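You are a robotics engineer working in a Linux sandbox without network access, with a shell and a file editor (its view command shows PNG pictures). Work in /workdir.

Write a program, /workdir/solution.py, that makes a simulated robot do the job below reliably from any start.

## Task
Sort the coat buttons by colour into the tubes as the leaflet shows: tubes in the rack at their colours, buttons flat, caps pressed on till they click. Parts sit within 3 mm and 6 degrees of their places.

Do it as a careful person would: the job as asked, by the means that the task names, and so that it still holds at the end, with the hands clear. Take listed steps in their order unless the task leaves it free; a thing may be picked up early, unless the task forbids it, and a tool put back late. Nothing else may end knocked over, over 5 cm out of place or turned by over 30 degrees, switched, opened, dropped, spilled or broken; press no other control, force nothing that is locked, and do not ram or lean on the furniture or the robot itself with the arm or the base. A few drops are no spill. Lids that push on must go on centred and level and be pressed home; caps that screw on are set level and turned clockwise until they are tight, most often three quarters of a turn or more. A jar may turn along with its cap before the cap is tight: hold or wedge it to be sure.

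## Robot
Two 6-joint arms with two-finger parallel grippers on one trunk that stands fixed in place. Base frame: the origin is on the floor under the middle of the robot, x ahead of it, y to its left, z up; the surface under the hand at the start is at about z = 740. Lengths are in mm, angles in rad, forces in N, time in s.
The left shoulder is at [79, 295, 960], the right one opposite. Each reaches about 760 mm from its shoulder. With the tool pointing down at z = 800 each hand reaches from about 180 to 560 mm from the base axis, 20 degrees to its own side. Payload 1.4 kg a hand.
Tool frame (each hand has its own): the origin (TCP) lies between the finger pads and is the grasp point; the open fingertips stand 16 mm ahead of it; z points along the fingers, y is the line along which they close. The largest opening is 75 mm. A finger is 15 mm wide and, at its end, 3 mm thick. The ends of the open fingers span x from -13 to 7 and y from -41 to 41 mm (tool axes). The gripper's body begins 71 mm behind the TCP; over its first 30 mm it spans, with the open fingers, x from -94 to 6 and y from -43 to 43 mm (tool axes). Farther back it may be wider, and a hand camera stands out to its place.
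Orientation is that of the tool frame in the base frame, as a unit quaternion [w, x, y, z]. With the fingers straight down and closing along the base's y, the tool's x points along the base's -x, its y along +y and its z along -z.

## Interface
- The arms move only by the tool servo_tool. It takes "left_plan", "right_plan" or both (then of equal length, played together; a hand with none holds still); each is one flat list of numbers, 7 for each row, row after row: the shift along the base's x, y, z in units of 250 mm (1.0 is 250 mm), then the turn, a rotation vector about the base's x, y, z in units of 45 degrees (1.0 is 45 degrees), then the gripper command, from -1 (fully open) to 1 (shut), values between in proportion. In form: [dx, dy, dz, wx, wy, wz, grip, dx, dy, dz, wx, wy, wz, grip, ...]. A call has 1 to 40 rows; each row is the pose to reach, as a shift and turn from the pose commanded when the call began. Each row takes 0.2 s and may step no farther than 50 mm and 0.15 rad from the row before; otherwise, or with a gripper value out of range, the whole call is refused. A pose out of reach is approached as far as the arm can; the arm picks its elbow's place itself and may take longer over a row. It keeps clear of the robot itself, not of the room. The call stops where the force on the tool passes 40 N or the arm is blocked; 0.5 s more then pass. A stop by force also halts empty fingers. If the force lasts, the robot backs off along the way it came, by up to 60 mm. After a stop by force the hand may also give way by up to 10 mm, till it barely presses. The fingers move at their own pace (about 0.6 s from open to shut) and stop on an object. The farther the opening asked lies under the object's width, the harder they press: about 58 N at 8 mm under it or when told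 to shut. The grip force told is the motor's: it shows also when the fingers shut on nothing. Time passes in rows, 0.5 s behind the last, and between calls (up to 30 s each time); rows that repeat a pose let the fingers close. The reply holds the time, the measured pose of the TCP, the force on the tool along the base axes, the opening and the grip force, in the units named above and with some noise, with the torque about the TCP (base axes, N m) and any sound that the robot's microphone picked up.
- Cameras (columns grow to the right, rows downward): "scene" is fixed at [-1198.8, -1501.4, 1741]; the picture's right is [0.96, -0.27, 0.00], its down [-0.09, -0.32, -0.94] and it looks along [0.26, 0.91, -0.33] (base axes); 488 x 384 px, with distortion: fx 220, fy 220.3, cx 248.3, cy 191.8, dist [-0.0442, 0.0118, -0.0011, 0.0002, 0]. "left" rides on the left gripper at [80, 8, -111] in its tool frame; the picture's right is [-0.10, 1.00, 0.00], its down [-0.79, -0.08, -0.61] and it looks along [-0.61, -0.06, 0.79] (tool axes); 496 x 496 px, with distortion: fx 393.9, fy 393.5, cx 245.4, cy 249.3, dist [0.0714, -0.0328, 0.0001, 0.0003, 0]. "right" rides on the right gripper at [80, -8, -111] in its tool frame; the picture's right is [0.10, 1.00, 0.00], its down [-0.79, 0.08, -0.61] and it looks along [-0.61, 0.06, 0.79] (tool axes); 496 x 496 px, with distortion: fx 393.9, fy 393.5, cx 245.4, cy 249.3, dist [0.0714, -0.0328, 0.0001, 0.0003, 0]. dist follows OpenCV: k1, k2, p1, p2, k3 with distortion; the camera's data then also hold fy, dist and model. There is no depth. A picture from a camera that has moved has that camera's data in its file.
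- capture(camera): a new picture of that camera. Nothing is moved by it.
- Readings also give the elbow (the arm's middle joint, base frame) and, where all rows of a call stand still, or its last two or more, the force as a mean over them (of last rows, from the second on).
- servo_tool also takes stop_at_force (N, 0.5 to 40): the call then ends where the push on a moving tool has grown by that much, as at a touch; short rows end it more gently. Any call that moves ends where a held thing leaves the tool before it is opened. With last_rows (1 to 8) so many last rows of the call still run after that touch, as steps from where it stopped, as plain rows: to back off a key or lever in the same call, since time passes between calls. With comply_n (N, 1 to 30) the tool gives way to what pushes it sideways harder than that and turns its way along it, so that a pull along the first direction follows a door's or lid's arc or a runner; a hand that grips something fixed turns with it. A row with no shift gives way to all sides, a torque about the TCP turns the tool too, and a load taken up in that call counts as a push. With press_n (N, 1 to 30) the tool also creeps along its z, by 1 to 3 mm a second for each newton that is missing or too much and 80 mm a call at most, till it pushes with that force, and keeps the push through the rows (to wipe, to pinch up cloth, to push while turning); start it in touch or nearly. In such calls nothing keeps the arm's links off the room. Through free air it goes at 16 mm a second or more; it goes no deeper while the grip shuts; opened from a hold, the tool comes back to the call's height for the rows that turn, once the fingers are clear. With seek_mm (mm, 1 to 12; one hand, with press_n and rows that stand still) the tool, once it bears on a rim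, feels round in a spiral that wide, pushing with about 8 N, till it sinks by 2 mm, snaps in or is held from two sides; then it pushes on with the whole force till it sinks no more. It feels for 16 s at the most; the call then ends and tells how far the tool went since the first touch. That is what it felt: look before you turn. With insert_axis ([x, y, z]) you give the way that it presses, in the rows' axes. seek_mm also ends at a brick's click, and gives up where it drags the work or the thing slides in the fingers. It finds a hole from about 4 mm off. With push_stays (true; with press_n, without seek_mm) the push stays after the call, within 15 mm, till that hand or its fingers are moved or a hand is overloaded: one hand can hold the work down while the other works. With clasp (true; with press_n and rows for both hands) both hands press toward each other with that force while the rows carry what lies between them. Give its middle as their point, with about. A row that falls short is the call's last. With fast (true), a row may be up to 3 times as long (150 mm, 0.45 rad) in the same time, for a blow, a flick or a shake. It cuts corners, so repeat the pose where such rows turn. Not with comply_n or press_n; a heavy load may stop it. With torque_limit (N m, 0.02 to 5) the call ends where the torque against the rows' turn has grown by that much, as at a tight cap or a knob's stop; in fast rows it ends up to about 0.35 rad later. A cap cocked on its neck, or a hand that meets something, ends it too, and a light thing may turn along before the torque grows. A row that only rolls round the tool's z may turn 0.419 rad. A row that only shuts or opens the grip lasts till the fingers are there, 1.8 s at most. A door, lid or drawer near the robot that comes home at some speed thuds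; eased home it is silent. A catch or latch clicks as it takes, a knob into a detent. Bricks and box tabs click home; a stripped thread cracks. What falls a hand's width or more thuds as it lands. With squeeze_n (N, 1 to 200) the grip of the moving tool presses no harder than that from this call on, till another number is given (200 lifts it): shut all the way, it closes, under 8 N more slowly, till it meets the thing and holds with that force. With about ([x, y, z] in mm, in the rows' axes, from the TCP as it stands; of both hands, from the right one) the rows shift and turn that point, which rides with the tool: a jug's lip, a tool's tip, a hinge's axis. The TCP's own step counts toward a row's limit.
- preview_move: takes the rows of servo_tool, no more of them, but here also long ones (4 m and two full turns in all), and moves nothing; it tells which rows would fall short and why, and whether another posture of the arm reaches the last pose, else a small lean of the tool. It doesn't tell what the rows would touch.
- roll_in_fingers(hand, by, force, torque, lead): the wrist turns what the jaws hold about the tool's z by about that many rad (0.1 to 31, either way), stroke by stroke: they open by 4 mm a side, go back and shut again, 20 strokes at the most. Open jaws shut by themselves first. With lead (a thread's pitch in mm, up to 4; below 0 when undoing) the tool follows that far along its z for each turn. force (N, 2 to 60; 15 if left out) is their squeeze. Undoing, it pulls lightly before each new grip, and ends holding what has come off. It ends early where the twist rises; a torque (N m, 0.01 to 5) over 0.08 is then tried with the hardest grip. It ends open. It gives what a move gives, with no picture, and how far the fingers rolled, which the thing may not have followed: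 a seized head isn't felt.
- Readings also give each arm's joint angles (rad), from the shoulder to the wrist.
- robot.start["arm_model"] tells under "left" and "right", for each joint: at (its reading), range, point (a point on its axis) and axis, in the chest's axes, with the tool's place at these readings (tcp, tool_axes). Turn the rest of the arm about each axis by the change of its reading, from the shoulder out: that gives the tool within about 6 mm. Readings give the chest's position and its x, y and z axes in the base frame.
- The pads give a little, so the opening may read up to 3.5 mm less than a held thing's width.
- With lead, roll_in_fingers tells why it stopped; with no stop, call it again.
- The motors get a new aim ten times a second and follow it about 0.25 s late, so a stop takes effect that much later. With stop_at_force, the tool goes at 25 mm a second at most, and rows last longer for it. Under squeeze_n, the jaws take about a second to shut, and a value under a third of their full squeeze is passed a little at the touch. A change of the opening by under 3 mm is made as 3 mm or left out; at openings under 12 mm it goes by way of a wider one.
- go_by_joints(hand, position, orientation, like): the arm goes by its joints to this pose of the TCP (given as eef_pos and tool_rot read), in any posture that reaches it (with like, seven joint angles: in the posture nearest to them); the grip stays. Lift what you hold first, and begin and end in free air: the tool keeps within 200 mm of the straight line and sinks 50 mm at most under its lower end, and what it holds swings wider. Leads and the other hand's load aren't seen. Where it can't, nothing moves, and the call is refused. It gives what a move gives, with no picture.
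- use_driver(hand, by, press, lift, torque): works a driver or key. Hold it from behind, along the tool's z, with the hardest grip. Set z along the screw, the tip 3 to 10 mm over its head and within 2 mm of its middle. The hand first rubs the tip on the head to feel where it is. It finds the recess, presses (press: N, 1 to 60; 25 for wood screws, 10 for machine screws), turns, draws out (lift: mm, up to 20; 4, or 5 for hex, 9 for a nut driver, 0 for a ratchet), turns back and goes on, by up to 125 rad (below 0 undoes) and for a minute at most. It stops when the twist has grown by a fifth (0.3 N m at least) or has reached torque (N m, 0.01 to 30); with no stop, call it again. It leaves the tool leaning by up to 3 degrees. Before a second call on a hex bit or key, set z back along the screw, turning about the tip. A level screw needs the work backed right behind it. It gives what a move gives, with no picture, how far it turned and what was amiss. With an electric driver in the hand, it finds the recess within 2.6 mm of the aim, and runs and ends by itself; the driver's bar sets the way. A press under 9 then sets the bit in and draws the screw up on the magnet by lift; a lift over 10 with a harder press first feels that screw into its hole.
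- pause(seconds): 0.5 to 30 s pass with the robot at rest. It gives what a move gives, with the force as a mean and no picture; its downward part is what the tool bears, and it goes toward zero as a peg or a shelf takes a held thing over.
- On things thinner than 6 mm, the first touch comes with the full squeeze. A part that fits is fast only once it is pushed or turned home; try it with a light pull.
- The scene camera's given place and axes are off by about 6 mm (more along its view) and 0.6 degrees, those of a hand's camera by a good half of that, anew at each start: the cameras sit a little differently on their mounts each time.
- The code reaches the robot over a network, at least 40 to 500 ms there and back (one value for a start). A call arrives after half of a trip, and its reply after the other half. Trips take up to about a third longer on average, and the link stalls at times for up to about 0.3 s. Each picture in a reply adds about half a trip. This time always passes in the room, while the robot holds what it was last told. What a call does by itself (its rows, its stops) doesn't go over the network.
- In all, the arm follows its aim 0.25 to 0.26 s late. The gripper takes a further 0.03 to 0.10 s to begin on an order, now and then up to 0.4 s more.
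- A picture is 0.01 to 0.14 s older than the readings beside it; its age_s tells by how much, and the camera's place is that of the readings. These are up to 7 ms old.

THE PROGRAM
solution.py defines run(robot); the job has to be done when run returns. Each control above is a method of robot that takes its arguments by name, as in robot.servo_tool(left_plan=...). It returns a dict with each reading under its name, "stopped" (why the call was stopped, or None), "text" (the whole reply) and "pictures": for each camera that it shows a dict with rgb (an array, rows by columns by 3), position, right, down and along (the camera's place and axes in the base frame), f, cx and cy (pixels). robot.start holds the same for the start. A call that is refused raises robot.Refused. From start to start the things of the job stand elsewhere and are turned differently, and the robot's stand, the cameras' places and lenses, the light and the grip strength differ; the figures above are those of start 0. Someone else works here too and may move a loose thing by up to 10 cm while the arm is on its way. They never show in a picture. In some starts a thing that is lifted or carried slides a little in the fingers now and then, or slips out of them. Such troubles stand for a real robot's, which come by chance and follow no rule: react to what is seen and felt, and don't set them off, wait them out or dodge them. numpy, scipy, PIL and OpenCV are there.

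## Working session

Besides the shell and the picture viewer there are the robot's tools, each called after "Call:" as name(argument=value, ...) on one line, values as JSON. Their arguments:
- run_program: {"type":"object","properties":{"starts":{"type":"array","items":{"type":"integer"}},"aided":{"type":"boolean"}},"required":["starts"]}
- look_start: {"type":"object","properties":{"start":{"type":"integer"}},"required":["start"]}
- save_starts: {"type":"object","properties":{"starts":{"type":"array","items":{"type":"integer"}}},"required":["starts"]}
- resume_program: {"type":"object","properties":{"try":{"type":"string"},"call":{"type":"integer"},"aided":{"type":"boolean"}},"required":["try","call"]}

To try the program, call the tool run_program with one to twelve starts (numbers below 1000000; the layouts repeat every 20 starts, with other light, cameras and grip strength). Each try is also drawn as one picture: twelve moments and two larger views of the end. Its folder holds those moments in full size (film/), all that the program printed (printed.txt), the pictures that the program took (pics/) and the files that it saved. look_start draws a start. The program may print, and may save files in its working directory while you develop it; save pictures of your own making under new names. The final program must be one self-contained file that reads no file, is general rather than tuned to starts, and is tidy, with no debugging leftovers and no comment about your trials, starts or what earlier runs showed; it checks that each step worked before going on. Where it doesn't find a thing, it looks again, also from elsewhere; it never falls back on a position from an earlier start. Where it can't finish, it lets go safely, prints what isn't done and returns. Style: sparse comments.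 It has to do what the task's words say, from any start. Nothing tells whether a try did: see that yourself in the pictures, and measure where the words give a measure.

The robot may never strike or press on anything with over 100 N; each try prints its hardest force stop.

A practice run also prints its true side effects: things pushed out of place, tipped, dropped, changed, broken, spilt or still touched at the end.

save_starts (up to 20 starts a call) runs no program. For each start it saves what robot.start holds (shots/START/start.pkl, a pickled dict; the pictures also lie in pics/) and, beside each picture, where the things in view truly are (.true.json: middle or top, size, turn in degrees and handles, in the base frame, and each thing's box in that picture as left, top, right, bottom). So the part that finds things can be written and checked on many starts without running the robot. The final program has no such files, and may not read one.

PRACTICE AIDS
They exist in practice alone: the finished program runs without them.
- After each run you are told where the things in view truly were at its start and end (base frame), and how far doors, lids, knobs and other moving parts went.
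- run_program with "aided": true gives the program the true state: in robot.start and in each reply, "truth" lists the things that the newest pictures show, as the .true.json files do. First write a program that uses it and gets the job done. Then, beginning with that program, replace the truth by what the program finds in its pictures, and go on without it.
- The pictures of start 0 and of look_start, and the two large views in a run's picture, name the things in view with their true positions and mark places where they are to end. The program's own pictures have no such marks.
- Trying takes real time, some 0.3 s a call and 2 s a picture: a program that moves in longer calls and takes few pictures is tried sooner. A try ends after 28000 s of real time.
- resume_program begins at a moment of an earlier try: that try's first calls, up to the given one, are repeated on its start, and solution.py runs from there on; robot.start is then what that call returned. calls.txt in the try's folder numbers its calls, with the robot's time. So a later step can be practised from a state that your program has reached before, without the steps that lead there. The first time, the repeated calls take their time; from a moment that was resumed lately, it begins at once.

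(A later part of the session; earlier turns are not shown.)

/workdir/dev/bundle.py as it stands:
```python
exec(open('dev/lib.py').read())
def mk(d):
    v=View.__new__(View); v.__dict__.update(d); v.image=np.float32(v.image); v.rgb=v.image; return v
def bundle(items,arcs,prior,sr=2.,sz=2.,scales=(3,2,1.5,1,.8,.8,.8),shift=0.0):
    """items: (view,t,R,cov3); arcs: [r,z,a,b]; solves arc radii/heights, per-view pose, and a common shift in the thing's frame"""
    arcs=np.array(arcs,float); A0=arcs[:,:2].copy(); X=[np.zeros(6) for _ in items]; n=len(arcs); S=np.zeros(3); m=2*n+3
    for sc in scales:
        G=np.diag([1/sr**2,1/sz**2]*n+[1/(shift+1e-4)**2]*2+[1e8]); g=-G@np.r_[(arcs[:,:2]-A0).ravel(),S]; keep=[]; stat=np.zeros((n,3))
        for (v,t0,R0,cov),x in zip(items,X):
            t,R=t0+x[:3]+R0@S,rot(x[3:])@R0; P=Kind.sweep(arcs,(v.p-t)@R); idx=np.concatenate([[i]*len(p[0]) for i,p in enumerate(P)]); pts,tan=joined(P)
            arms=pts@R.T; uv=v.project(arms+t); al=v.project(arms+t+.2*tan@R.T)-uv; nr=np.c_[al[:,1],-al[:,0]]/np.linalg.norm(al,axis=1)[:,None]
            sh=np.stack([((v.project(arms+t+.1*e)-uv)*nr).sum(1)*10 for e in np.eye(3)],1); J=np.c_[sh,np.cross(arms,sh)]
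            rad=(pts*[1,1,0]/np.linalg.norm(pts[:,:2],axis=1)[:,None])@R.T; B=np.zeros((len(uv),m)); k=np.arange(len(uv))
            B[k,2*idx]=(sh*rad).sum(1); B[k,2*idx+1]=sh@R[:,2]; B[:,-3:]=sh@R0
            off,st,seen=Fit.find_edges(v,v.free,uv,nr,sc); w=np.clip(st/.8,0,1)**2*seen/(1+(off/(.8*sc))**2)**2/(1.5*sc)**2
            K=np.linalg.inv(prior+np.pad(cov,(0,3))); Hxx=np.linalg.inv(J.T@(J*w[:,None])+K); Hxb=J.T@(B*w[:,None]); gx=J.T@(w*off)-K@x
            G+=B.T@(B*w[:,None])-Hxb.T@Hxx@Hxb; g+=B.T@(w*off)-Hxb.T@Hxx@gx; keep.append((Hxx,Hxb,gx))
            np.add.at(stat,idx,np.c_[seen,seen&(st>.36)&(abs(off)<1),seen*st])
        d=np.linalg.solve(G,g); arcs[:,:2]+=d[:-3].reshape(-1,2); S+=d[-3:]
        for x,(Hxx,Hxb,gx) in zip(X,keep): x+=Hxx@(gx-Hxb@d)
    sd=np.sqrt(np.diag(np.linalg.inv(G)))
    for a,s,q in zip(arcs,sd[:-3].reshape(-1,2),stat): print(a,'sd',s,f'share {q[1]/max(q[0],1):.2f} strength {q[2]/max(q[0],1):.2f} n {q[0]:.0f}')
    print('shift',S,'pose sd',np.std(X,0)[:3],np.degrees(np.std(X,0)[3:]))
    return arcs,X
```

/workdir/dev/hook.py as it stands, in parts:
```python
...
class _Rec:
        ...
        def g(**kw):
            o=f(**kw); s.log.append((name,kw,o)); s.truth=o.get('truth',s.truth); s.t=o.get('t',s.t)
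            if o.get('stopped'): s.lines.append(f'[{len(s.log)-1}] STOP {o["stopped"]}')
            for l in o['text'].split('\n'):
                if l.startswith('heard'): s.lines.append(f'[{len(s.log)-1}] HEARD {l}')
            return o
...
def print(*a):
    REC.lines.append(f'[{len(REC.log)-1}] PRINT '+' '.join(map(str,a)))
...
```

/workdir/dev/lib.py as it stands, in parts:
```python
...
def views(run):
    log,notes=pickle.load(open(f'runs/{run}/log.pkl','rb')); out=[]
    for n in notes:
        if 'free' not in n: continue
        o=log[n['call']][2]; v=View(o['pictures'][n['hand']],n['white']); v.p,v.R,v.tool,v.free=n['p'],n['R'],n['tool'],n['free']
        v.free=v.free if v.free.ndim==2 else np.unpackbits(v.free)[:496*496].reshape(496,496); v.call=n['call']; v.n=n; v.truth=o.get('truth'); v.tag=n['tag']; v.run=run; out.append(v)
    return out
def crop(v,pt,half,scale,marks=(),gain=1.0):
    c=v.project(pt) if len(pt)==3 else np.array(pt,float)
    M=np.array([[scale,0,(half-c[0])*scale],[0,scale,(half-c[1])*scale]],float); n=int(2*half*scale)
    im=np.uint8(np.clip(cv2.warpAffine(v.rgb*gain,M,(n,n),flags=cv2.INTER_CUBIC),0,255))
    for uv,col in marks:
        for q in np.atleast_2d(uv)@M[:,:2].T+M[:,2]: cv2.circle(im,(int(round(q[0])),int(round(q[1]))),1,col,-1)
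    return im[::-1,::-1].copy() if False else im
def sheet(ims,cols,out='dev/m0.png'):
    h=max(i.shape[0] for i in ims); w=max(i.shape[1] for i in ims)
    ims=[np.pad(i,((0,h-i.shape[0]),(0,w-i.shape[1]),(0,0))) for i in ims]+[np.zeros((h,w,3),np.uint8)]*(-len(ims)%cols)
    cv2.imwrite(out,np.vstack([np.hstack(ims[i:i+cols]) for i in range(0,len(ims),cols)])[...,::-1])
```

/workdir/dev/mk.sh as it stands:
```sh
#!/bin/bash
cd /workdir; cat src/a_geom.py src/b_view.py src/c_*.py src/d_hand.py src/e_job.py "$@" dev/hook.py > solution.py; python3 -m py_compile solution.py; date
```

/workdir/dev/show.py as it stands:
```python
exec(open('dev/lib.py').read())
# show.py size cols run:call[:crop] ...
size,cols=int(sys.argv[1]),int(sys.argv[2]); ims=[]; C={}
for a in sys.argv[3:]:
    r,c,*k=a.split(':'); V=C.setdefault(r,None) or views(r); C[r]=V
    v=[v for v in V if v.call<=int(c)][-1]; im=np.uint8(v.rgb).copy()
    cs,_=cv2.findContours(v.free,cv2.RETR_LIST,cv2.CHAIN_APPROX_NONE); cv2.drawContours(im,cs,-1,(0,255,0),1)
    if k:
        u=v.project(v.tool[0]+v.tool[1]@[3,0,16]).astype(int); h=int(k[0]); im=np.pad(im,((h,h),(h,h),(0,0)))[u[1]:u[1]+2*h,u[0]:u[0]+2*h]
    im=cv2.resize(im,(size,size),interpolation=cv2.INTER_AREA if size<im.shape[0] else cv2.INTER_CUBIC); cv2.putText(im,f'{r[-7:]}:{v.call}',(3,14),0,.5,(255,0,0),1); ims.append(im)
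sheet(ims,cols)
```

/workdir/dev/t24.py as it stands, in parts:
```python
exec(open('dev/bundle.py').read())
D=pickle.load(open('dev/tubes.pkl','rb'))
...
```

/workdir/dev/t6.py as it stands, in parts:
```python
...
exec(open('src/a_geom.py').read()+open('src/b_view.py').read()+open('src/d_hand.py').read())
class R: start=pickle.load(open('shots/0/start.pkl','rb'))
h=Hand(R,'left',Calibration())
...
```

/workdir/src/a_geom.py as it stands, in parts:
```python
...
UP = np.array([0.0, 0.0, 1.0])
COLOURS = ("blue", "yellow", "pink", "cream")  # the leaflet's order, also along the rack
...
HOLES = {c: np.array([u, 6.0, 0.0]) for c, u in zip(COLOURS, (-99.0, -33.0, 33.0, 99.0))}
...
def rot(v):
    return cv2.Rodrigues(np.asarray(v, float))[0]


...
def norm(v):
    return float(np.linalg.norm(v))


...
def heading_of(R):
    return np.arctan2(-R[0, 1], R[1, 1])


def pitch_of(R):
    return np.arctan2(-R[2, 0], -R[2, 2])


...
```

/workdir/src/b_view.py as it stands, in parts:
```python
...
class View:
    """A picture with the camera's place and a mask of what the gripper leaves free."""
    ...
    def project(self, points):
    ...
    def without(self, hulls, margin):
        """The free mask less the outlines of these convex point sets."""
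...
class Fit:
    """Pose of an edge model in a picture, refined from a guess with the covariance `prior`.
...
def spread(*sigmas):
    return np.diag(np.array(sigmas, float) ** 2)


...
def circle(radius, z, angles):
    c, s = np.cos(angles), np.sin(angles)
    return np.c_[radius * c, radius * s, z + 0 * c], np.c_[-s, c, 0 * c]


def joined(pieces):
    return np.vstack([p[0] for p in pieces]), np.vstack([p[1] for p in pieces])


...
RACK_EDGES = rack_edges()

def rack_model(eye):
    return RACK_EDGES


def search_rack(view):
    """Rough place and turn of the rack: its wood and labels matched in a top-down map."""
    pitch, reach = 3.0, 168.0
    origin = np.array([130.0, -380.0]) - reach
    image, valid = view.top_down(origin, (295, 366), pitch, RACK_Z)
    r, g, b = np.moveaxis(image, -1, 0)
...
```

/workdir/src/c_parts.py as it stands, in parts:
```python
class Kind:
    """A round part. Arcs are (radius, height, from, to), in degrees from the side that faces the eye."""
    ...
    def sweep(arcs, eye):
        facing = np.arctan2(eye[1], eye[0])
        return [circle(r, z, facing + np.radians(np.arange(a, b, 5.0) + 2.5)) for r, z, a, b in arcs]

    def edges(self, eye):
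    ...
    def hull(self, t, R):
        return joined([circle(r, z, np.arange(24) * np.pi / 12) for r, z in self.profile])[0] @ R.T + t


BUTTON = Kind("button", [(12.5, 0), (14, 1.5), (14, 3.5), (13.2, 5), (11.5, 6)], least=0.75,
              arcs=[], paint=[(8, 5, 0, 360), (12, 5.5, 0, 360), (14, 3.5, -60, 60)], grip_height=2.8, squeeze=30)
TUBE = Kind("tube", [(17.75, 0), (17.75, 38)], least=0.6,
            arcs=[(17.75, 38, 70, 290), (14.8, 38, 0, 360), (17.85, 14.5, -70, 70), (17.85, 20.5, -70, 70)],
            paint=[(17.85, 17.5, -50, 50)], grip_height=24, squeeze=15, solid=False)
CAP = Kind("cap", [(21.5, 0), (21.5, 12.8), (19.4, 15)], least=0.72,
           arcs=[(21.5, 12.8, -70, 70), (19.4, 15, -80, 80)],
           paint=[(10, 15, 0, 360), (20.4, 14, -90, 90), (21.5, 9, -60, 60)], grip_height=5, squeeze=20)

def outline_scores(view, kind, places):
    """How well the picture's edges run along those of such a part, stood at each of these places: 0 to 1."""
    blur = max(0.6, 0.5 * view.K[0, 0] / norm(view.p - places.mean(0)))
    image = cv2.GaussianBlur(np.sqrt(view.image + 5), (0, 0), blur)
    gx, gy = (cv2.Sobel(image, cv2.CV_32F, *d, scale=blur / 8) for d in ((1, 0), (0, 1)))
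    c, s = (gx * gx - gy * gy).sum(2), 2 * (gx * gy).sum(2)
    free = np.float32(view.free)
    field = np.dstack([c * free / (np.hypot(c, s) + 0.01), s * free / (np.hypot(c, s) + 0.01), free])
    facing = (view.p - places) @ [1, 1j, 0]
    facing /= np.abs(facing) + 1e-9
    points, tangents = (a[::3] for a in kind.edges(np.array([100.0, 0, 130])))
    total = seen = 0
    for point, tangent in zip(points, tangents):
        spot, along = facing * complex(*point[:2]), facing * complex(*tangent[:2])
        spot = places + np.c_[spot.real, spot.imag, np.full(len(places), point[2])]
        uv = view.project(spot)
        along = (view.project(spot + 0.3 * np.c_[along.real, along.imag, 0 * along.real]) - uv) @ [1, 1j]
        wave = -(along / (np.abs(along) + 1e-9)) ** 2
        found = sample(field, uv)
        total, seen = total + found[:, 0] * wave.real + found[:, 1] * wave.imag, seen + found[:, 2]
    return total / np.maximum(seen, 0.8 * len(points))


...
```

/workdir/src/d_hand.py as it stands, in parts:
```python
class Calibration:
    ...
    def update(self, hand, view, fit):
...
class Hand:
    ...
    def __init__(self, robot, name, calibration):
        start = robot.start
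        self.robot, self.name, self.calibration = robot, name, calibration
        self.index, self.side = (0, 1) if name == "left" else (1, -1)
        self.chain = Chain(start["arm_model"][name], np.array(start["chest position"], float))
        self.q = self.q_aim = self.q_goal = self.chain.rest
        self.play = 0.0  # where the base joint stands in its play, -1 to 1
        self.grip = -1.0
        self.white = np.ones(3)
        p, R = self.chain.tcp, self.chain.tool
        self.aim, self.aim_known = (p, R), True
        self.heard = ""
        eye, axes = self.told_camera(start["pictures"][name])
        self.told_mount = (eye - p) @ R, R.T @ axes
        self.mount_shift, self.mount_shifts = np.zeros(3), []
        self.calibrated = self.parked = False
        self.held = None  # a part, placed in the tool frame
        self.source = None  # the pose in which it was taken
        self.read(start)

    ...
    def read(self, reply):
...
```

```bash
cd /workdir && cat > dev/t25.py <<'E'
exec(open('dev/bundle.py').read())
# held parts: true pose from the truth and the rack fit
K=dict(tube=TUBE,button=BUTTON,cap=CAP); items={k:[] for k in K}
for run in ['014_start0','014_start7','014_start8','018_start10','018_start2','018_start0','018_start14']:
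    for v in views(run):
        if not v.truth or not v.n['held']: continue
        t,R=v.n['rack']; p,Q=v.tool; k,col,ht,hR=v.n['held']; hull=[K[k].hull(p+Q@ht,Q@hR)]
        rk=[x for x in v.truth if 'rack' in x['name']]
        if not rk or norm(v.p-t)>300: continue
        Y=rot(UP*np.radians(rk[0]['yaw'])); Y=Y if Y[:,0]@R[:,0]>0 else Y@rot(UP*np.pi)
        hid=[CAP.hull(t+R@h+UP*z,R) for h in HOLES.values() for z in (0,13)] if k!='tube' else []
        f=Fit(v,rack_model,t,R,spread(3,3,2,.008,.008,.01),start=10,free=v.without(hull+hid,3))
        if f.share<.9 or f.count<80: continue
        cands=[(f.t+f.R@((np.array(x['centre'])-rk[0]['centre']-UP*(12+K[k].height/2))@Y),x) for x in v.truth if x['name'].endswith(k)]
        if not cands: continue
        foot,x=min(cands,key=lambda c:norm(c[0]-p-Q@ht))
        if norm(foot-p-Q@ht)<6 and x['tilt']<=2:
            w=View.__new__(View); w.__dict__.update({a:getattr(v,a) for a in 'K dist p R call run tool free'.split()}); w.image=np.float16(v.image)
            items[k].append((w.__dict__,foot,Q@hR,f.cov[:3,:3]+spread(.5,.5,.3),col,ht,x['size']))
pickle.dump(items,open('dev/held.pkl','wb')); print({k:(len(v),v[0][-1]) for k,v in items.items()})
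E
python3 dev/t25.py; cat > dev/t26.py <<'E'
exec(open('dev/bundle.py').read())
H=pickle.load(open('dev/held.pkl','rb'))
I=[(mk(o[0]),)+o[1:4] for o in H['tube'] if o[4]!='cream']
bundle(I,[(18,38,70,290),(18,38,-70,70),(15,38,0,360),(18.1,14.1,-80,80),(18.1,20.85,-80,80),(18,20.85,100,260),(18,1,-80,80)],spread(.1,.1,.05,.015,.015,.001))
ims=[]
for k in ('button','cap'):
  L=sorted(H[k],key=lambda o:pitch_of(o[0]['tool'][1]))
  for o in [L[i] for i in np.linspace(0,len(L)-1,4).astype(int)]:
    v=mk(o[0]); kind=dict(button=BUTTON,cap=CAP)[k]; P=kind.edges((v.p-o[1])@o[2])[0]@o[2].T+o[1]
    ims.append(crop(v,o[1]+UP*kind.height/2,*dict(button=(55,4.4),cap=(80,3))[k],[(v.project(P[::3]),(0,255,0))]))
sheet(ims,4)
E
python3 dev/t26.py
```

```text
{'tube': (85, [36.0, 36.0, 38.0]), 'button': (87, [28.0, 28.0, 6.0]), 'cap': (10, [43.0, 43.0, 15.0])}
[ 17.31  38.1   70.   290.  ] sd [0.09 0.07] share 0.90 strength 1.22 n 2034
[ 18.89  39.08 -70.    70.  ] sd [0.09 0.08] share 0.66 strength 1.47 n 1443
[ 15.65  37.9    0.   360.  ] sd [0.03 0.05] share 0.75 strength 1.32 n 4566
[ 18.04  13.49 -80.    80.  ] sd [0.03 0.07] share 0.99 strength 3.48 n 2432
[ 18.15  20.4  -80.    80.  ] sd [0.03 0.07] share 0.93 strength 2.88 n 2382
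[ 17.98  20.37 100.   260.  ] sd [0.07 0.07] share 0.93 strength 1.75 n 2072
[ 18.     0.67 -80.    80.  ] sd [0.03 0.07] share 0.95 strength 2.38 n 2432
shift [ 0. -0. -0.] pose sd [0.46 0.45 0.34] [0.35 0.32 0.  ]
```

View /workdir/dev/m0.png

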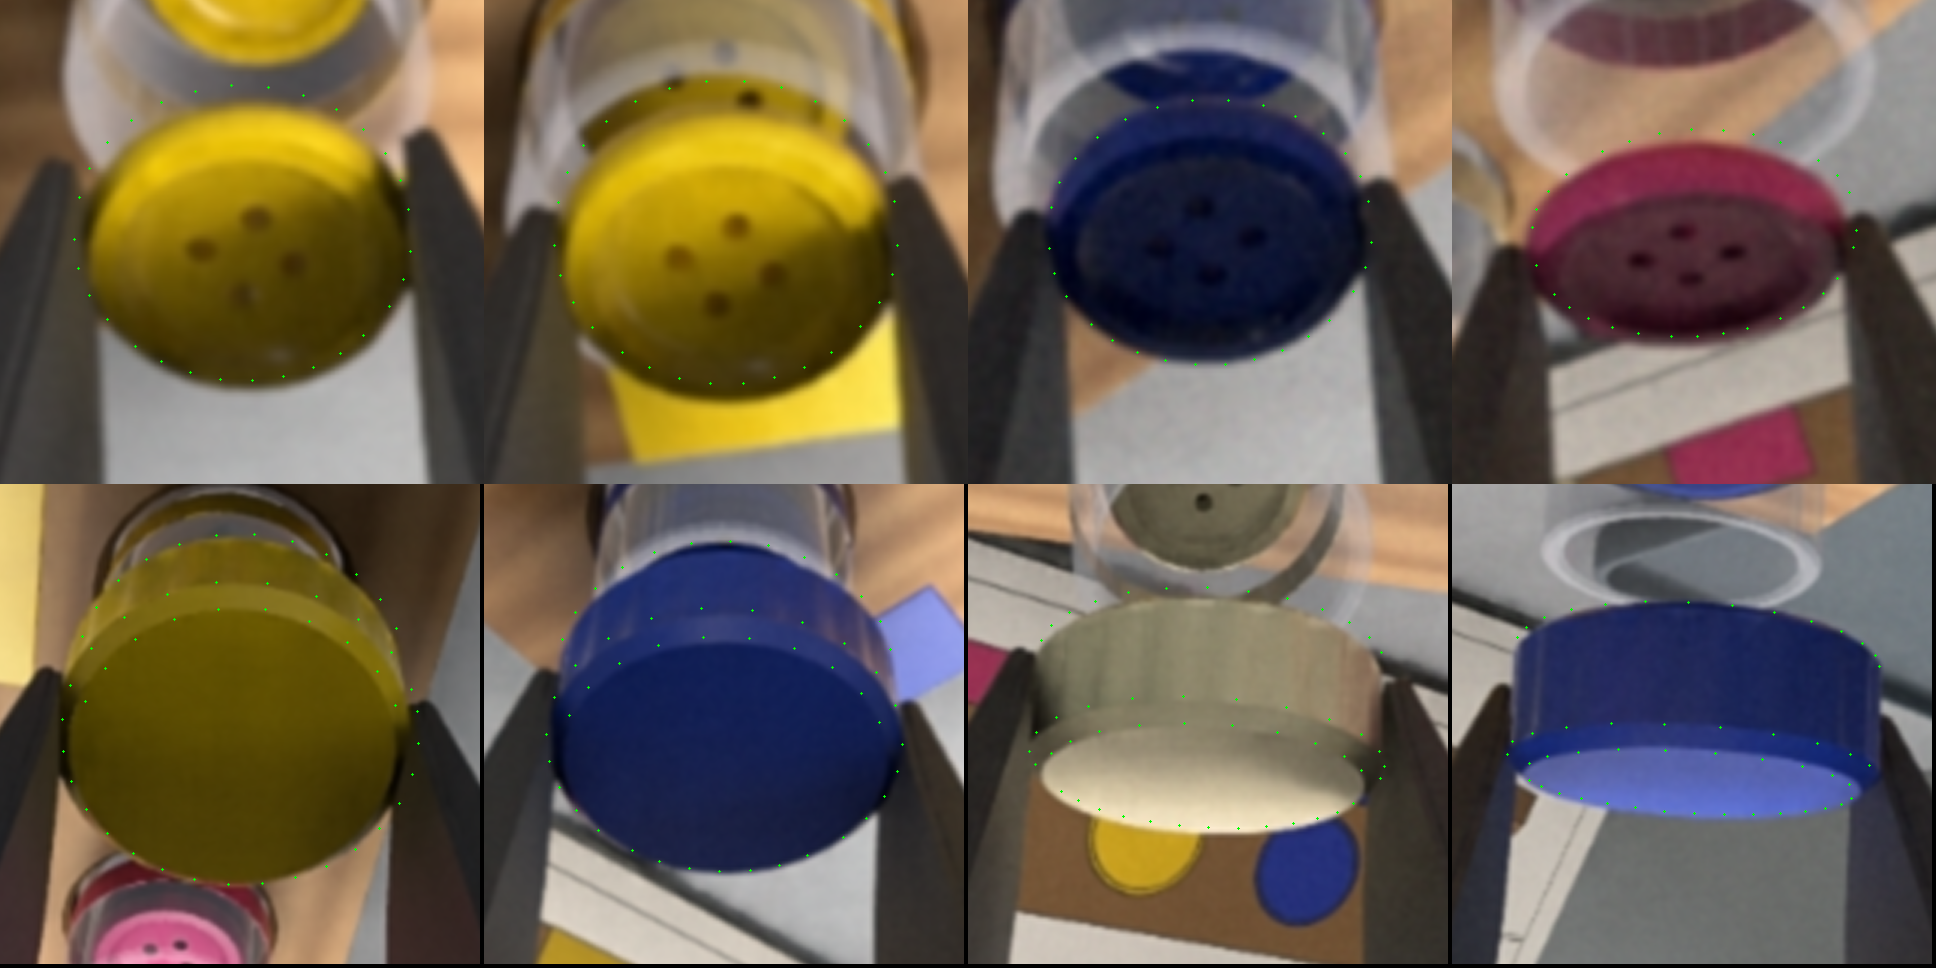

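```bash
cd /workdir && cp -r src dev/src_018 && python3 - <<'E'
import re
p='src/c_parts.py'; s=open(p).read()
a=s.index('TUBE = Kind('); b=s.index('CAP = Kind(')
s=s[:a]+'''TUBE = Kind("tube", [(18, 0), (18, 38)], least=0.6,
            arcs=[(18, 37.6, 70, 290), (15.05, 37.5, 0, 360), (18.05, 13.55, -80, 80), (18.15, 20.4, -80, 80),
                  (18, 20.4, 100, 260), (18, 0.65, -80, 80)],
            paint=[(18.1, 17, -50, 50)], grip_height=24, squeeze=15, solid=False)
'''+s[b:]
s=s.replace('''def outline_scores(''','''def seated_tube_edges(eye):
    return joined(Kind.sweep(TUBE.arcs[:-1], eye))


def outline_scores(''')
open(p,'w').write(s)
p='src/b_view.py'; s=open(p).read()
s=s.replace('''def rack_model(eye):
    return RACK_EDGES
''','''def rack_model(eye):
    pieces = [RACK_EDGES]
    for hole in HOLES.values():
        away = np.arctan2(*(hole - eye)[1::-1])
        for radius, z, half in ((20, 0, 180), (18.4, -1.6, 80)):
            points, tangents = circle(radius, z, away + np.radians(np.arange(-half, half, 8.0)))
            pieces.append((points + hole, tangents))
    return joined(pieces)
''')
open(p,'w').write(s)
E
cat > dev/t27.py <<'E'
exec(open('dev/bundle.py').read())
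H=pickle.load(open('dev/held.pkl','rb')); K=dict(tube=TUBE,button=BUTTON,cap=CAP)
for k in K:
    rows=[]
    for d,foot,R,cov,col,ht,size in H[k]:
        v=mk(d); p,Q=v.tool; ax=np.kron(np.eye(2),Q)
        f=Fit(v,K[k].edges,p+Q@ht,R,ax@spread(3,1,3,.01,.012,.01)@ax.T,3.5)
        los=foot-v.p; los/=norm(los); side=Q[:,1]; perp=np.cross(side,los)
        e=f.t-foot; rows.append((v.run,col,np.degrees(pitch_of(Q)),e@los,e@side,e@perp,*(e@rot(UP*heading_of(Q)))[[0,2]],f.share,*((f.t-p)@Q-ht)))
    print(k,'los side perp | fwd up | share | tool dx dy dz')
    for run in sorted({r[0] for r in rows}):
        for col in COLOURS:
            A=np.array([r[2:] for r in rows if r[0]==run and r[1]==col])
            if len(A)>1: print('  ',run,col,len(A),'pitch %.0f'%A[:,0].mean(),A[:,1:4].mean(0).round(1),A[:,4:6].mean(0).round(1),'%.2f'%A[:,6].mean(),A[:,7:].mean(0).round(1),'sd',A[:,1].std().round(1))
E
python3 dev/t27.py
```

```text
tube los side perp | fwd up | share | tool dx dy dz
   014_start0 yellow 2 pitch 27 [-0.9 -0.1  0.5] [-1.   0.2] 0.85 [-0.8  0.1  1.2] sd 0.3
   014_start0 pink 2 pitch 20 [-0.7 -0.1  0.2] [-0.6  0.3] 0.87 [-1.2  0.   0.7] sd 0.7
   014_start0 cream 2 pitch 13 [ 1.  -0.5 -0.3] [ 0.9 -0.6] 0.54 [-1.1  0.1  2.1] sd 0.1
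   014_start7 blue 2 pitch 0 [-0.5 -1.2 -0.1] [-0.1  0.5] 0.94 [0.1 1.  0.8] sd 0.4
   014_start7 yellow 2 pitch -0 [-0.  -0.5  0.3] [-0.3 -0.1] 0.93 [-1.1  0.7  1.1] sd 0.2
   014_start8 blue 2 pitch 9 [ 0.5 -0.1 -0.4] [ 0.6 -0.1] 0.91 [-1.5  0.1  1.8] sd 0.1
   014_start8 pink 2 pitch 14 [ 0.5  0.1 -0.2] [ 0.5 -0.3] 0.90 [-1.2  0.   2. ] sd 0.7
   014_start8 cream 2 pitch 3 [ 1.1 -0.3  0.4] [ 0.2 -1.2] 0.61 [-1.6 -0.7  2.8] sd 0.3
   018_start0 blue 7 pitch 35 [-0.5 -0.4 -0.3] [-0.2  0.5] 0.93 [-1.1 -0.1  1.4] sd 0.6
   018_start10 blue 20 pitch 37 [-0.7 -0.  -0.1] [-0.6  0.4] 0.87 [-0.8  0.1  0.8] sd 0.6
   018_start10 yellow 6 pitch 34 [-0.6  0.   0.1] [-0.6  0.3] 0.86 [-0.9  0.   1.2] sd 0.7
   018_start10 pink 15 pitch 32 [0.1 0.  0.1] [ 0.1 -0.1] 0.87 [-1.8  0.1  1.7] sd 0.6
   018_start10 cream 4 pitch 35 [-0.8 -0.5 -0.3] [-0.5  0.6] 0.61 [-1.2  0.1  0.2] sd 0.5
   018_start14 blue 2 pitch 16 [-0.4 -0.2 -0. ] [-0.2  0.3] 0.97 [-1.4  0.2  1.5] sd 0.1
   018_start2 blue 7 pitch 26 [0.2 0.3 0.1] [ 0.1 -0.2] 0.91 [0.1 0.1 1.2] sd 0.6
   018_start2 yellow 4 pitch 30 [1.2 0.2 0.2] [ 0.9 -0.9] 0.82 [-0.1  0.   2.5] sd 0.5
button los side perp | fwd up | share | tool dx dy dz
   014_start0 blue 9 pitch 9 [ 0.5 -0.6 -0. ] [ 0.3 -0.4] 0.92 [-0.1 -0.2 -0.2] sd 2.2
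   014_start0 yellow 9 pitch 14 [ 1.3 -0.4 -0.2] [ 1.  -0.8] 0.90 [-0.6  0.  -0.1] sd 0.9
   014_start0 pink 2 pitch 22 [ 1.5 -0.1 -0.7] [ 1.6 -0.3] 0.95 [-1.6 -0.1  0.2] sd 0.1
   014_start7 blue 2 pitch 0 [ 3.7  0.3 -1.7] [ 3.4 -2.2] 0.86 [-0.4 -0.4  0.6] sd 1.9
   014_start7 yellow 8 pitch -0 [ 2.8  0.2 -1.3] [ 2.6 -1.6] 0.93 [-0.7 -0.2 -0.1] sd 1.3
   014_start7 pink 9 pitch 0 [ 1.9 -0.3 -1.2] [ 2.  -0.9] 0.91 [-0.6 -0.1 -0.2] sd 1.5
   014_start7 cream 6 pitch 0 [ 0.5 -0.2 -0.8] [0.9 0. ] 0.83 [ 0.1 -0.1 -1.3] sd 1.1
   014_start8 blue 9 pitch 12 [ 1.6  0.3 -0.3] [ 1.3 -1. ] 0.97 [-1.  -0.1  1.4] sd 0.8
   014_start8 pink 9 pitch 0 [ 1.2 -0.1  0. ] [ 0.6 -1. ] 0.92 [-0.7 -0.1  0.3] sd 1.6
   014_start8 cream 6 pitch 0 [ 1.2 -0.  -0.3] [ 0.9 -0.8] 0.83 [ 0.1 -0.1 -0.2] sd 1.5
   018_start10 blue 9 pitch 9 [ 1.6 -0.3  0.1] [ 1.  -1.3] 0.87 [-1.1 -0.2  0.6] sd 1.3
   018_start10 yellow 8 pitch 18 [ 0.3 -0.2  0.5] [-0.1 -0.5] 0.90 [-0.9  0.1  0. ] sd 1.0
cap los side perp | fwd up | share | tool dx dy dz
   014_start0 yellow 2 pitch 28 [ 2.7  0.3 -0.4] [ 2.5 -1.1] 0.74 [-1.6  0.3  2.7] sd 0.2
   014_start8 blue 2 pitch 9 [ 2.6  0.5 -0.5] [ 2.  -1.7] 0.86 [-0.7  0.2  1.3] sd 0.3
   018_start10 blue 2 pitch 43 [ 1.3  0.  -0.2] [ 1.3 -0.2] 0.89 [ 1.5  0.1 -1. ] sd 0.6
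   018_start10 cream 2 pitch 34 [-1.3 -1.   1.4] [-1.8 -0.7] 0.30 [-0.1 -0.3 -0.5] sd 0.4
```

```bash
cd /workdir && python3 - <<'E'
s=open('dev/bundle.py').read()
s=s.replace("shift=0.0):","shift=0.0,gen=None):").replace("P=Kind.sweep(arcs,(v.p-t)@R); idx=np.concatenate([[i]*len(p[0]) for i,p in enumerate(P)]); pts,tan=joined(P)",
"P=Kind.sweep(arcs,(v.p-t)@R); idx=np.concatenate([[i]*len(p[0]) for i,p in enumerate(P)]).astype(int); pts,tan=joined(P)\n            if gen: pts,tan,idx=gen(arcs,(v.p-t)@R,pts,tan,idx)")
s+='''
def sil(n):
    def gen(arcs,eye,pts,tan,idx):
        A=np.radians(np.arange(0,360,4.)); r,z=arcs[:n,:2].T
        k=((r-(eye[0]*np.cos(A)+eye[1]*np.sin(A))[:,None])/np.maximum(eye[2]-z,1)).argmax(1); p,t=circle(r[k],z[k],A)
        return np.vstack([pts,p]),np.vstack([tan,t]),np.r_[idx,k]
    return gen
'''
open('dev/bundle.py','w').write(s)
E
cat > dev/t26.py <<'E'
exec(open('dev/bundle.py').read())
H=pickle.load(open('dev/held.pkl','rb'))
I=[(mk(o[0]),)+o[1:4] for o in H['button']]
bundle(I,[(r,z,0,0) for r,z in BUTTON.profile],spread(.1,.1,.05,.015,.015,.001),gen=sil(5),sr=.5,sz=.5)
I=[(mk(o[0]),)+o[1:4] for o in H['cap']]
bundle(I,[(r,z,0,0) for r,z in CAP.profile]+CAP.arcs,spread(.1,.1,.05,.015,.015,.001),gen=sil(3),sr=.5,sz=.5)
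E
python3 dev/t26.py
```

```text
[12.25  0.32  0.    0.  ] sd [0.39 0.32] share 1.00 strength 2.18 n 36
[13.62  1.52  0.    0.  ] sd [0.04 0.11] share 0.75 strength 1.72 n 2861
[13.93  3.41  0.    0.  ] sd [0.07 0.28] share 0.72 strength 2.69 n 72
[13.13  5.28  0.    0.  ] sd [0.08 0.12] share 0.91 strength 3.39 n 2551
[11.5  6.   0.   0. ] sd [0.5 0.5] share 0.00 strength 0.00 n 0
shift [ 0. -0.  0.] pose sd [0.37 0.36 0.24] [0.27 0.27 0.  ]
[21.17  0.43  0.    0.  ] sd [0.08 0.18] share 0.84 strength 2.35 n 386
[21.36 12.68  0.    0.  ] sd [0.29 0.38] share 0.89 strength 3.84 n 81
[19.17 15.15  0.    0.  ] sd [0.23 0.21] share 0.97 strength 2.69 n 275
[ 21.39  12.94 -70.    70.  ] sd [0.11 0.19] share 0.72 strength 0.82 n 226
[ 19.38  14.95 -80.    80.  ] sd [0.11 0.18] share 0.85 strength 1.34 n 260
shift [ 0. -0.  0.] pose sd [0.39 0.46 0.27] [0.45 0.76 0.  ]
```

```bash
cd /workdir && sed -i 's/\[(12.5, 0), (14, 1.5), (14, 3.5), (13.2, 5), (11.5, 6)\]/[(12.3, 0.2), (13.62, 1.52), (14, 3.2), (13.13, 5.28), (11.5, 6)]/; s/\[(21.5, 0), (21.5, 12.8), (19.4, 15)\]/[(21.2, 0.4), (21.4, 12.8), (19.3, 15)]/; s/(21.5, 12.8, -70, 70)/(21.4, 12.9, -70, 70)/' src/c_parts.py && grep -c "left the tool" runs/*/dbg.txt | grep -v ":0"; python3 - <<'E'
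import pickle,glob,numpy as np
for d in sorted(glob.glob('/workdir/runs/*')):
    try: log=pickle.load(open(d+'/log.pkl','rb'))[0]
    except Exception as e: continue
    n=sum(1 for l in log if l[1].get('squeeze_n'))
    ev=[i for i,l in enumerate(log) if isinstance(l,tuple) and l[2].get('stopped') and 'left the' in l[2]['stopped']]
    print(d[-12:],len(log),'grips',n,'slips',ev)
    for i in ev:
        h='left' if 'left_plan' in log[i][1] else 'right'
        print('    from',log[i-1][2][h+'_eef_pos'],'to',log[i][2][h+'_eef_pos'],log[i][2]['stopped'][:30],log[i][2].get('heard'), 'w',log[i][2][h+'_width'])
        p=np.array(log[i][2][h+'_eef_pos'])
        for l in log[i:i+12]:
            for t in l[2].get('truth') or []:
                if np.linalg.norm(np.array(t['centre'])[:2]-p[:2])<70 and t['tilt']>0: print('      ',t['name'],t['centre'],t['tilt'])
E
python3 dev/show.py 500 3 018_start0:195 018_start0:205 018_start0:208
```

```text
runs/018_start0/dbg.txt:1Traceback (most recent call last):
  File "<stdin>", line 5, in <module>
  File "<stdin>", line 5, in <genexpr>
AttributeError: 'str' object has no attribute 'get'
```

View /workdir/runs/018_start0/film.png

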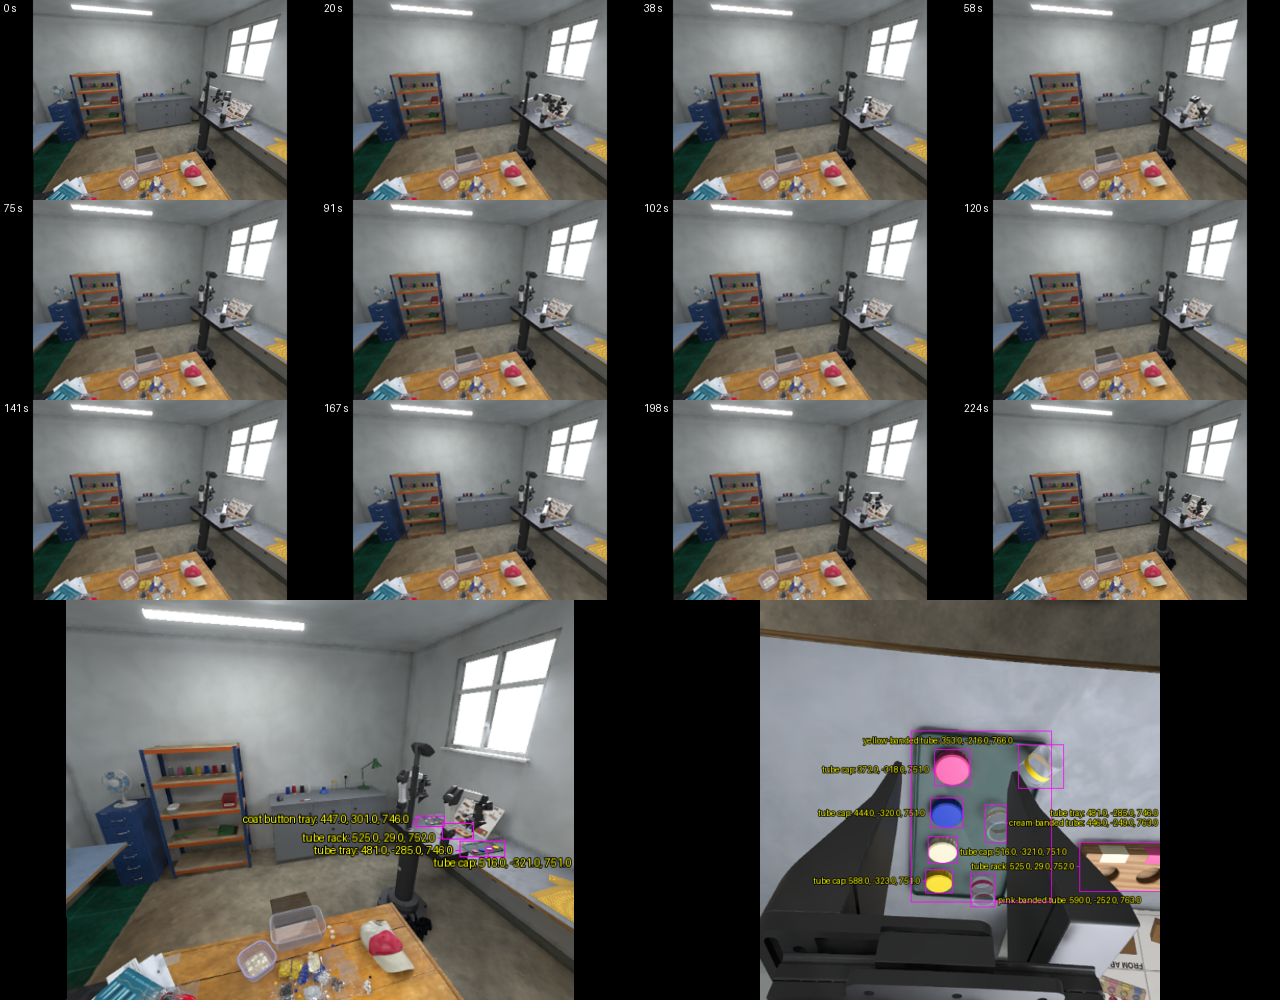

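```bash
cd /workdir && python3 - <<'E'
import pickle,glob,numpy as np
for d in sorted(glob.glob('/workdir/runs/*')):
    try:
        log=pickle.load(open(d+'/log.pkl','rb'))[0]; n=sum(1 for l in log if l[1].get('squeeze_n'))
    except Exception as e: continue
    ev=[i for i,l in enumerate(log) if l[2].get('stopped') and 'left the' in l[2]['stopped']]
    if n: print(d[-12:],len(log),'grips',n,'slips',ev)
    for i in ev:
        h='left' if 'left_plan' in log[i][1] else 'right'
        print('    from',log[i-1][2][h+'_eef_pos'],'to',log[i][2][h+'_eef_pos'],log[i][2]['stopped'][:30],log[i][2].get('heard'), 'w',log[i][2][h+'_width'],log[i][2]['t']-log[i-1][2]['t'])
        p=np.array(log[i][2][h+'_eef_pos'])
        print({(t['name'],tuple(t['centre']),t['tilt'],t['yaw']) for l in log[i:i+12] for t in l[2].get('truth') or [] if np.linalg.norm(np.array(t['centre'])[:2]-p[:2])<70})
E
grep -n "wide" runs/018_start*/dbg.txt | awk -F: '{print $1}' | uniq -c; grep -E "held|wide" runs/018_start0/dbg.txt | tail -3; cut -c1-220 runs/018_start14/dbg.txt | grep -E "loose|pick|TROUB"; cut -c1-220 runs/018_start2/dbg.txt | grep -E "loose|TROUB"
```

```text
s/012_start7 212 grips 2 slips []
s/012_start8 661 grips 12 slips []
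s/014_start0 966 grips 15 slips []
s/014_start7 1061 grips 21 slips []
s/014_start8 1004 grips 23 slips []
s/018_start0 209 grips 3 slips [199]
    from [368.2, -246.2, 787.6] to [367.9, -246.3, 872.1] stopped in row 5 (right hand): None w 14.0 2.0
{('yellow-banded tube', (353.0, -216.0, 766.0), 76, -79.0), ('yellow-banded tube', (353.0, -216.0, 766.0), 75, -77.0)}
/018_start10 2129 grips 26 slips []
/018_start14 196 grips 1 slips []
s/018_start2 393 grips 2 slips []
      5 runs/018_start0/dbg.txt
     66 runs/018_start10/dbg.txt
[112]   wide [ 0.7 -0.1 -0.7] tilt [-0.2 -0.1  0.0] share 0.68 n 102 98
[164] PRINT TROUBLE the yellow tube can't be set down level as it is held
[199] STOP stopped in row 5 (right hand): the held thing left the tool; the commanded pose is now the measured one
[51] loose pink tube [ 427.0 -216.0], yellow cap [ 436.0 -287.0], cream cap [ 364.0 -295.0], blue tube [ 354.0 -226.0], cream tube [ 285.0 -230.0], blue cap [ 291.0 -301.0]
[53] pick blue tube right pitch 16 swing 0.0
[94] pick cream tube right pitch 9 swing 0.6
[98] PRINT TROUBLE what seemed a yellow tube is a cream tube
[119] loose yellow cap [ 438.0 -287.0], cream cap [ 365.0 -295.0], pink tube [ 427.0 -217.0], cream tube [ 287.0 -229.0], blue cap [ 294.0 -301.0]
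[121] pick cream tube right pitch 9 swing 0.6
[124] PRINT TROUBLE what seemed a yellow tube is a cream tube
[145] loose yellow cap [ 439.0 -287.0], cream cap [ 366.0 -295.0], pink tube [ 427.0 -217.0], blue cap [ 294.0 -301.0]
[166] loose 
[166] PRINT TROUBLE no loose yellow tube is to be seen
[187] loose yellow cap [ 438.0 -287.0], cream cap [ 365.0 -295.0], pink tube [ 428.0 -217.0], cream tube [ 287.0 -229.0], blue cap [ 293.0 -301.0]
[189] pick cream tube right pitch 9 swing 0.6
[192] PRINT TROUBLE what seemed a yellow tube is a cream tube
[51] loose pink cap [ 453.0 -241.0], blue cap [ 521.0 -221.0], cream cap [ 589.0 -201.0], yellow tube [ 432.0 -178.0], cream tube [ 499.0 -158.0], blue tube [ 569.0 -134.0], yellow cap [ 657.0 -182.0]
[243] loose blue cap [ 534.0 -213.0], pink cap [ 465.0 -234.0], cream cap [ 601.0 -191.0], cream tube [ 506.0 -152.0], yellow cap [ 665.0 -168.0]
[264] loose 
[264] PRINT TROUBLE no loose pink tube is to be seen
[285] loose pink cap [ 465.0 -234.0], blue cap [ 533.0 -213.0], cream cap [ 601.0 -191.0], cream tube [ 506.0 -150.0], yellow cap [ 666.0 -169.0]
[306] loose 
[306] PRINT TROUBLE no loose pink tube is to be seen
[327] loose pink cap [ 466.0 -235.0], blue cap [ 534.0 -214.0], cream cap [ 602.0 -192.0], cream tube [ 506.0 -150.0], yellow cap [ 665.0 -169.0]
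[348] loose 
[348] PRINT TROUBLE no loose pink tube is to be seen
[369] loose pink cap [ 465.0 -235.0], blue cap [ 533.0 -213.0], cream cap [ 601.0 -192.0], cream tube [ 506.0 -150.0], yellow cap [ 665.0 -170.0]
[390] loose 
[390] PRINT TROUBLE no loose pink tube is to be seen
```

```bash
cd /workdir && python3 - <<'E'
exec(open('dev/lib.py').read())
ims=[]
for run,calls in (('018_start2',(38,44,50)),('018_start14',(32,36,42)),('018_start10',(4,34,42))):
    V=views(run)
    for c in calls:
        v=[v for v in V if v.call<=c][-1]; im=np.uint8(v.rgb)[::-1,::-1].copy(); im=cv2.resize(im,(400,400),interpolation=cv2.INTER_AREA); cv2.putText(im,f'{run[-7:]}:{v.call} {v.p.round()}',(3,390),0,.45,(255,0,0),1); ims.append(im)
sheet(ims,3)
s=pickle.load(open('shots/0/start.pkl','rb')); print(np.array(s['arm_model']['right']['range']))
import json
print({t['name'] for f in glob.glob('shots/*/**/*.true.json',recursive=True) for t in (lambda j:j if isinstance(j,list) else j['things'])(json.load(open(f)))})
E
```

```text
[[-2.58  3.02]
 [-1.54  2.06]
 [ 0.    0.  ]
 [ 0.03  3.05]
 [-1.54  1.54]
 [ 0.03  3.11]
 [-2.06  2.06]]
{'coat button', 'coat button tray', 'tube cap', 'tube tray', 'pink-banded tube', 'blue-banded tube', 'yellow-banded tube', 'tube rack', 'cream-banded tube'}
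```

View /workdir/dev/m0.png

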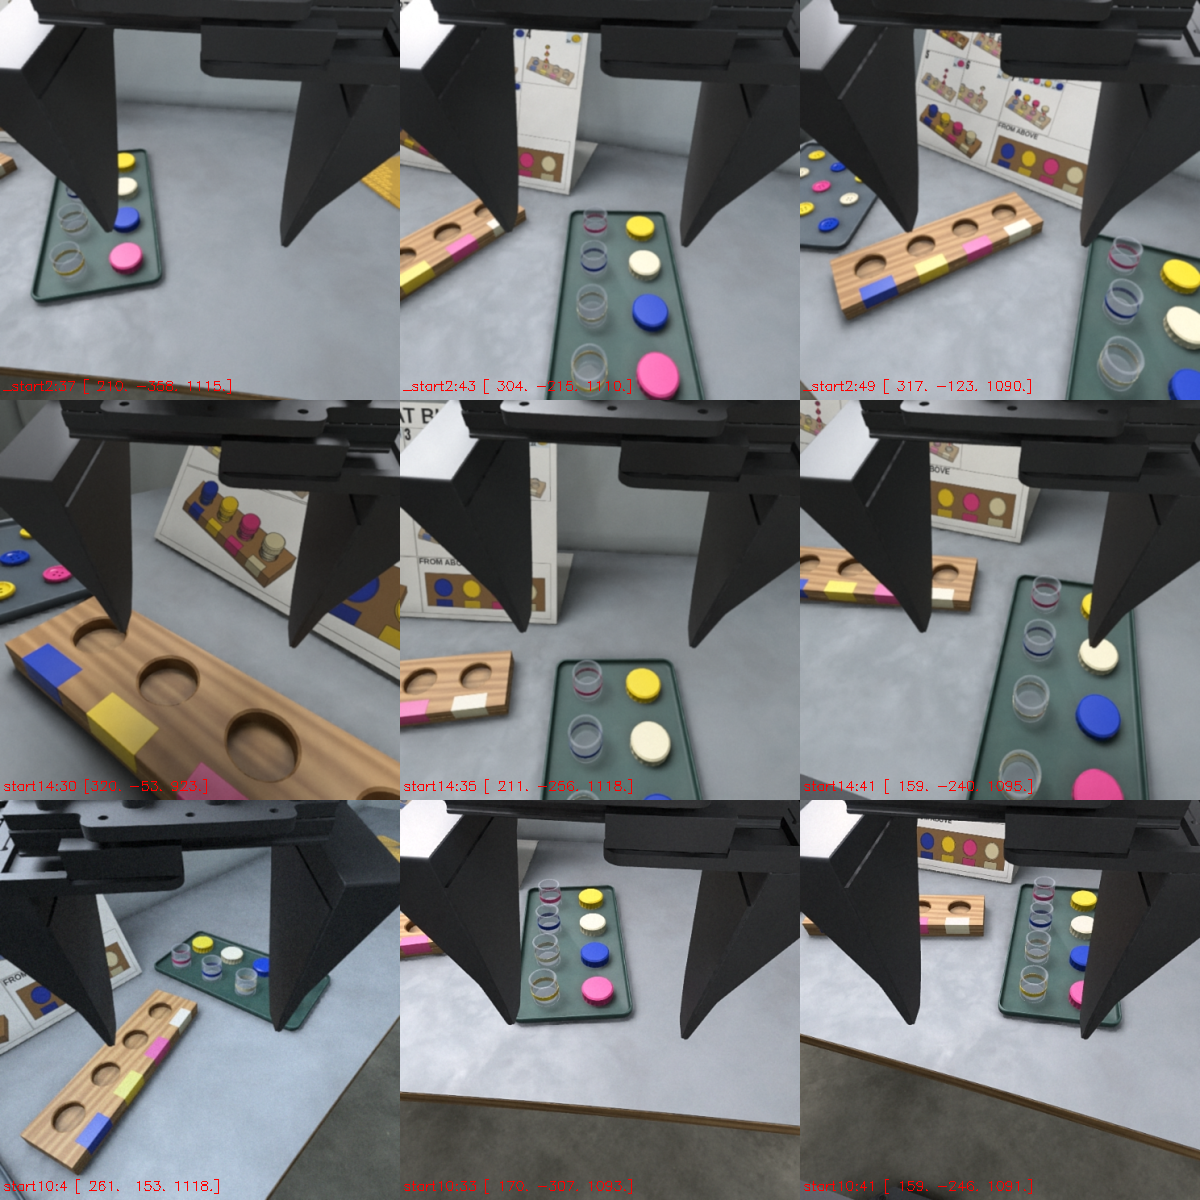

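```bash
cd /workdir && cat > dev/lay2.py <<'E'
exec(open('dev/lib.py').read())
import json
def layout(s):
    T={}
    for f in glob.glob(f'shots/{s}/**/*.true.json',recursive=True):
        j=json.load(open(f)); j=j if isinstance(j,list) else j.get('things',j)
        for t in j: T[t['name']+str(t.get('centre'))]=t
    T=list(T.values()); g=lambda n:[t for t in T if t['name']==n]
    rk=g('tube rack')[0]; tr=g('tube tray'); bt=g('coat button tray')
    return rk,tr[0] if tr else None,bt[0] if bt else None,T
if __name__=='__main__':
  for s in range(20):
    rk,tr,bt,T=layout(s); Y=rot(UP*np.radians(tr['yaw'])); Y=Y if Y[0,1]>0 else Y@rot(UP*np.pi); F=np.c_[Y[:,1],-Y[:,0],UP]
    loc=lambda t:((np.array(t['centre'])-tr['centre'])@F)[:2].round().astype(int)
    print(s,'tray',tr['centre'][:2],'ang %.0f'%np.degrees(np.arctan2(F[1,0],F[0,0])),'rack',loc(rk),(rk['yaw']-round(np.degrees(np.arctan2(F[1,0],F[0,0]))))%180,'btray',loc(bt),bt['size'][:2],(bt['yaw']-round(np.degrees(np.arctan2(F[1,0],F[0,0]))))%180,[(t['name'][0],*map(int,loc(t))) for t in T if t['name'].endswith('-banded tube')][:2],[tuple(map(int,loc(t))) for t in T if t['name'].endswith('cap')][:1])
E
python3 dev/lay2.py
```

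```text
Traceback (most recent call last):
  File "/workdir/dev/lay2.py", line 13, in <module>
    rk,tr,bt,T=layout(s); Y=rot(UP*np.radians(tr['yaw'])); Y=Y if Y[0,1]>0 else Y@rot(UP*np.pi); F=np.c_[Y[:,1],-Y[:,0],UP]
                                              ~~^^^^^^^
TypeError: 'NoneType' object is not subscriptable
```

```bash
cd /workdir && python3 - <<'E'
s=open('dev/lay2.py').read()
a=s.index("if __name__")
s=s[:a]+'''if __name__=='__main__':
  for s in range(20):
    rk,tr,bt,T=layout(s)
    if not tr or not bt: print(s,'missing',bool(tr),bool(bt)); continue
    ang=(tr['yaw']+90+90)%180-90; F=rot(UP*np.radians(ang))
    loc=lambda t:tuple(map(int,((np.array(t['centre'])-tr['centre'])@F)[:2].round()))
    print(s,'tray',tr['centre'][:2],'ang',ang,'rack',loc(rk),(rk['yaw']-ang)%180,'btray',loc(bt),bt['size'][:2],(bt['yaw']-ang)%180,[(t['name'][0],*loc(t)) for t in T if t['name'].endswith('-banded tube')][:2],[loc(t) for t in T if t['name'].endswith('cap')][:1])
'''
open('dev/lay2.py','w').write(s)
E
python3 dev/lay2.py
```

```text
0 missing False False
1 missing False False
2 tray [533.0, -172.0] ang 17.0 rack (56, 272) 139.0 btray (112, 529) [200.0, 260.0] 103.0 [('b', 36, 36), ('y', -108, 36)] [(-36, -35)]
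3 missing False False
4 missing False False
5 missing False False
6 missing False False
7 missing False False
8 missing False False
9 missing False False
10 missing False True
11 tray [401.0, -317.0] ang -10.0 rack (-22, 223) 31.0 btray (-46, 435) [200.0, 260.0] 101.0 [('b', 36, 36), ('y', -108, 36)] [(-36, -35)]
12 missing False False
13 missing False False
14 missing False False
15 missing False False
16 missing False False
17 missing False False
18 missing False False
19 missing False False
```

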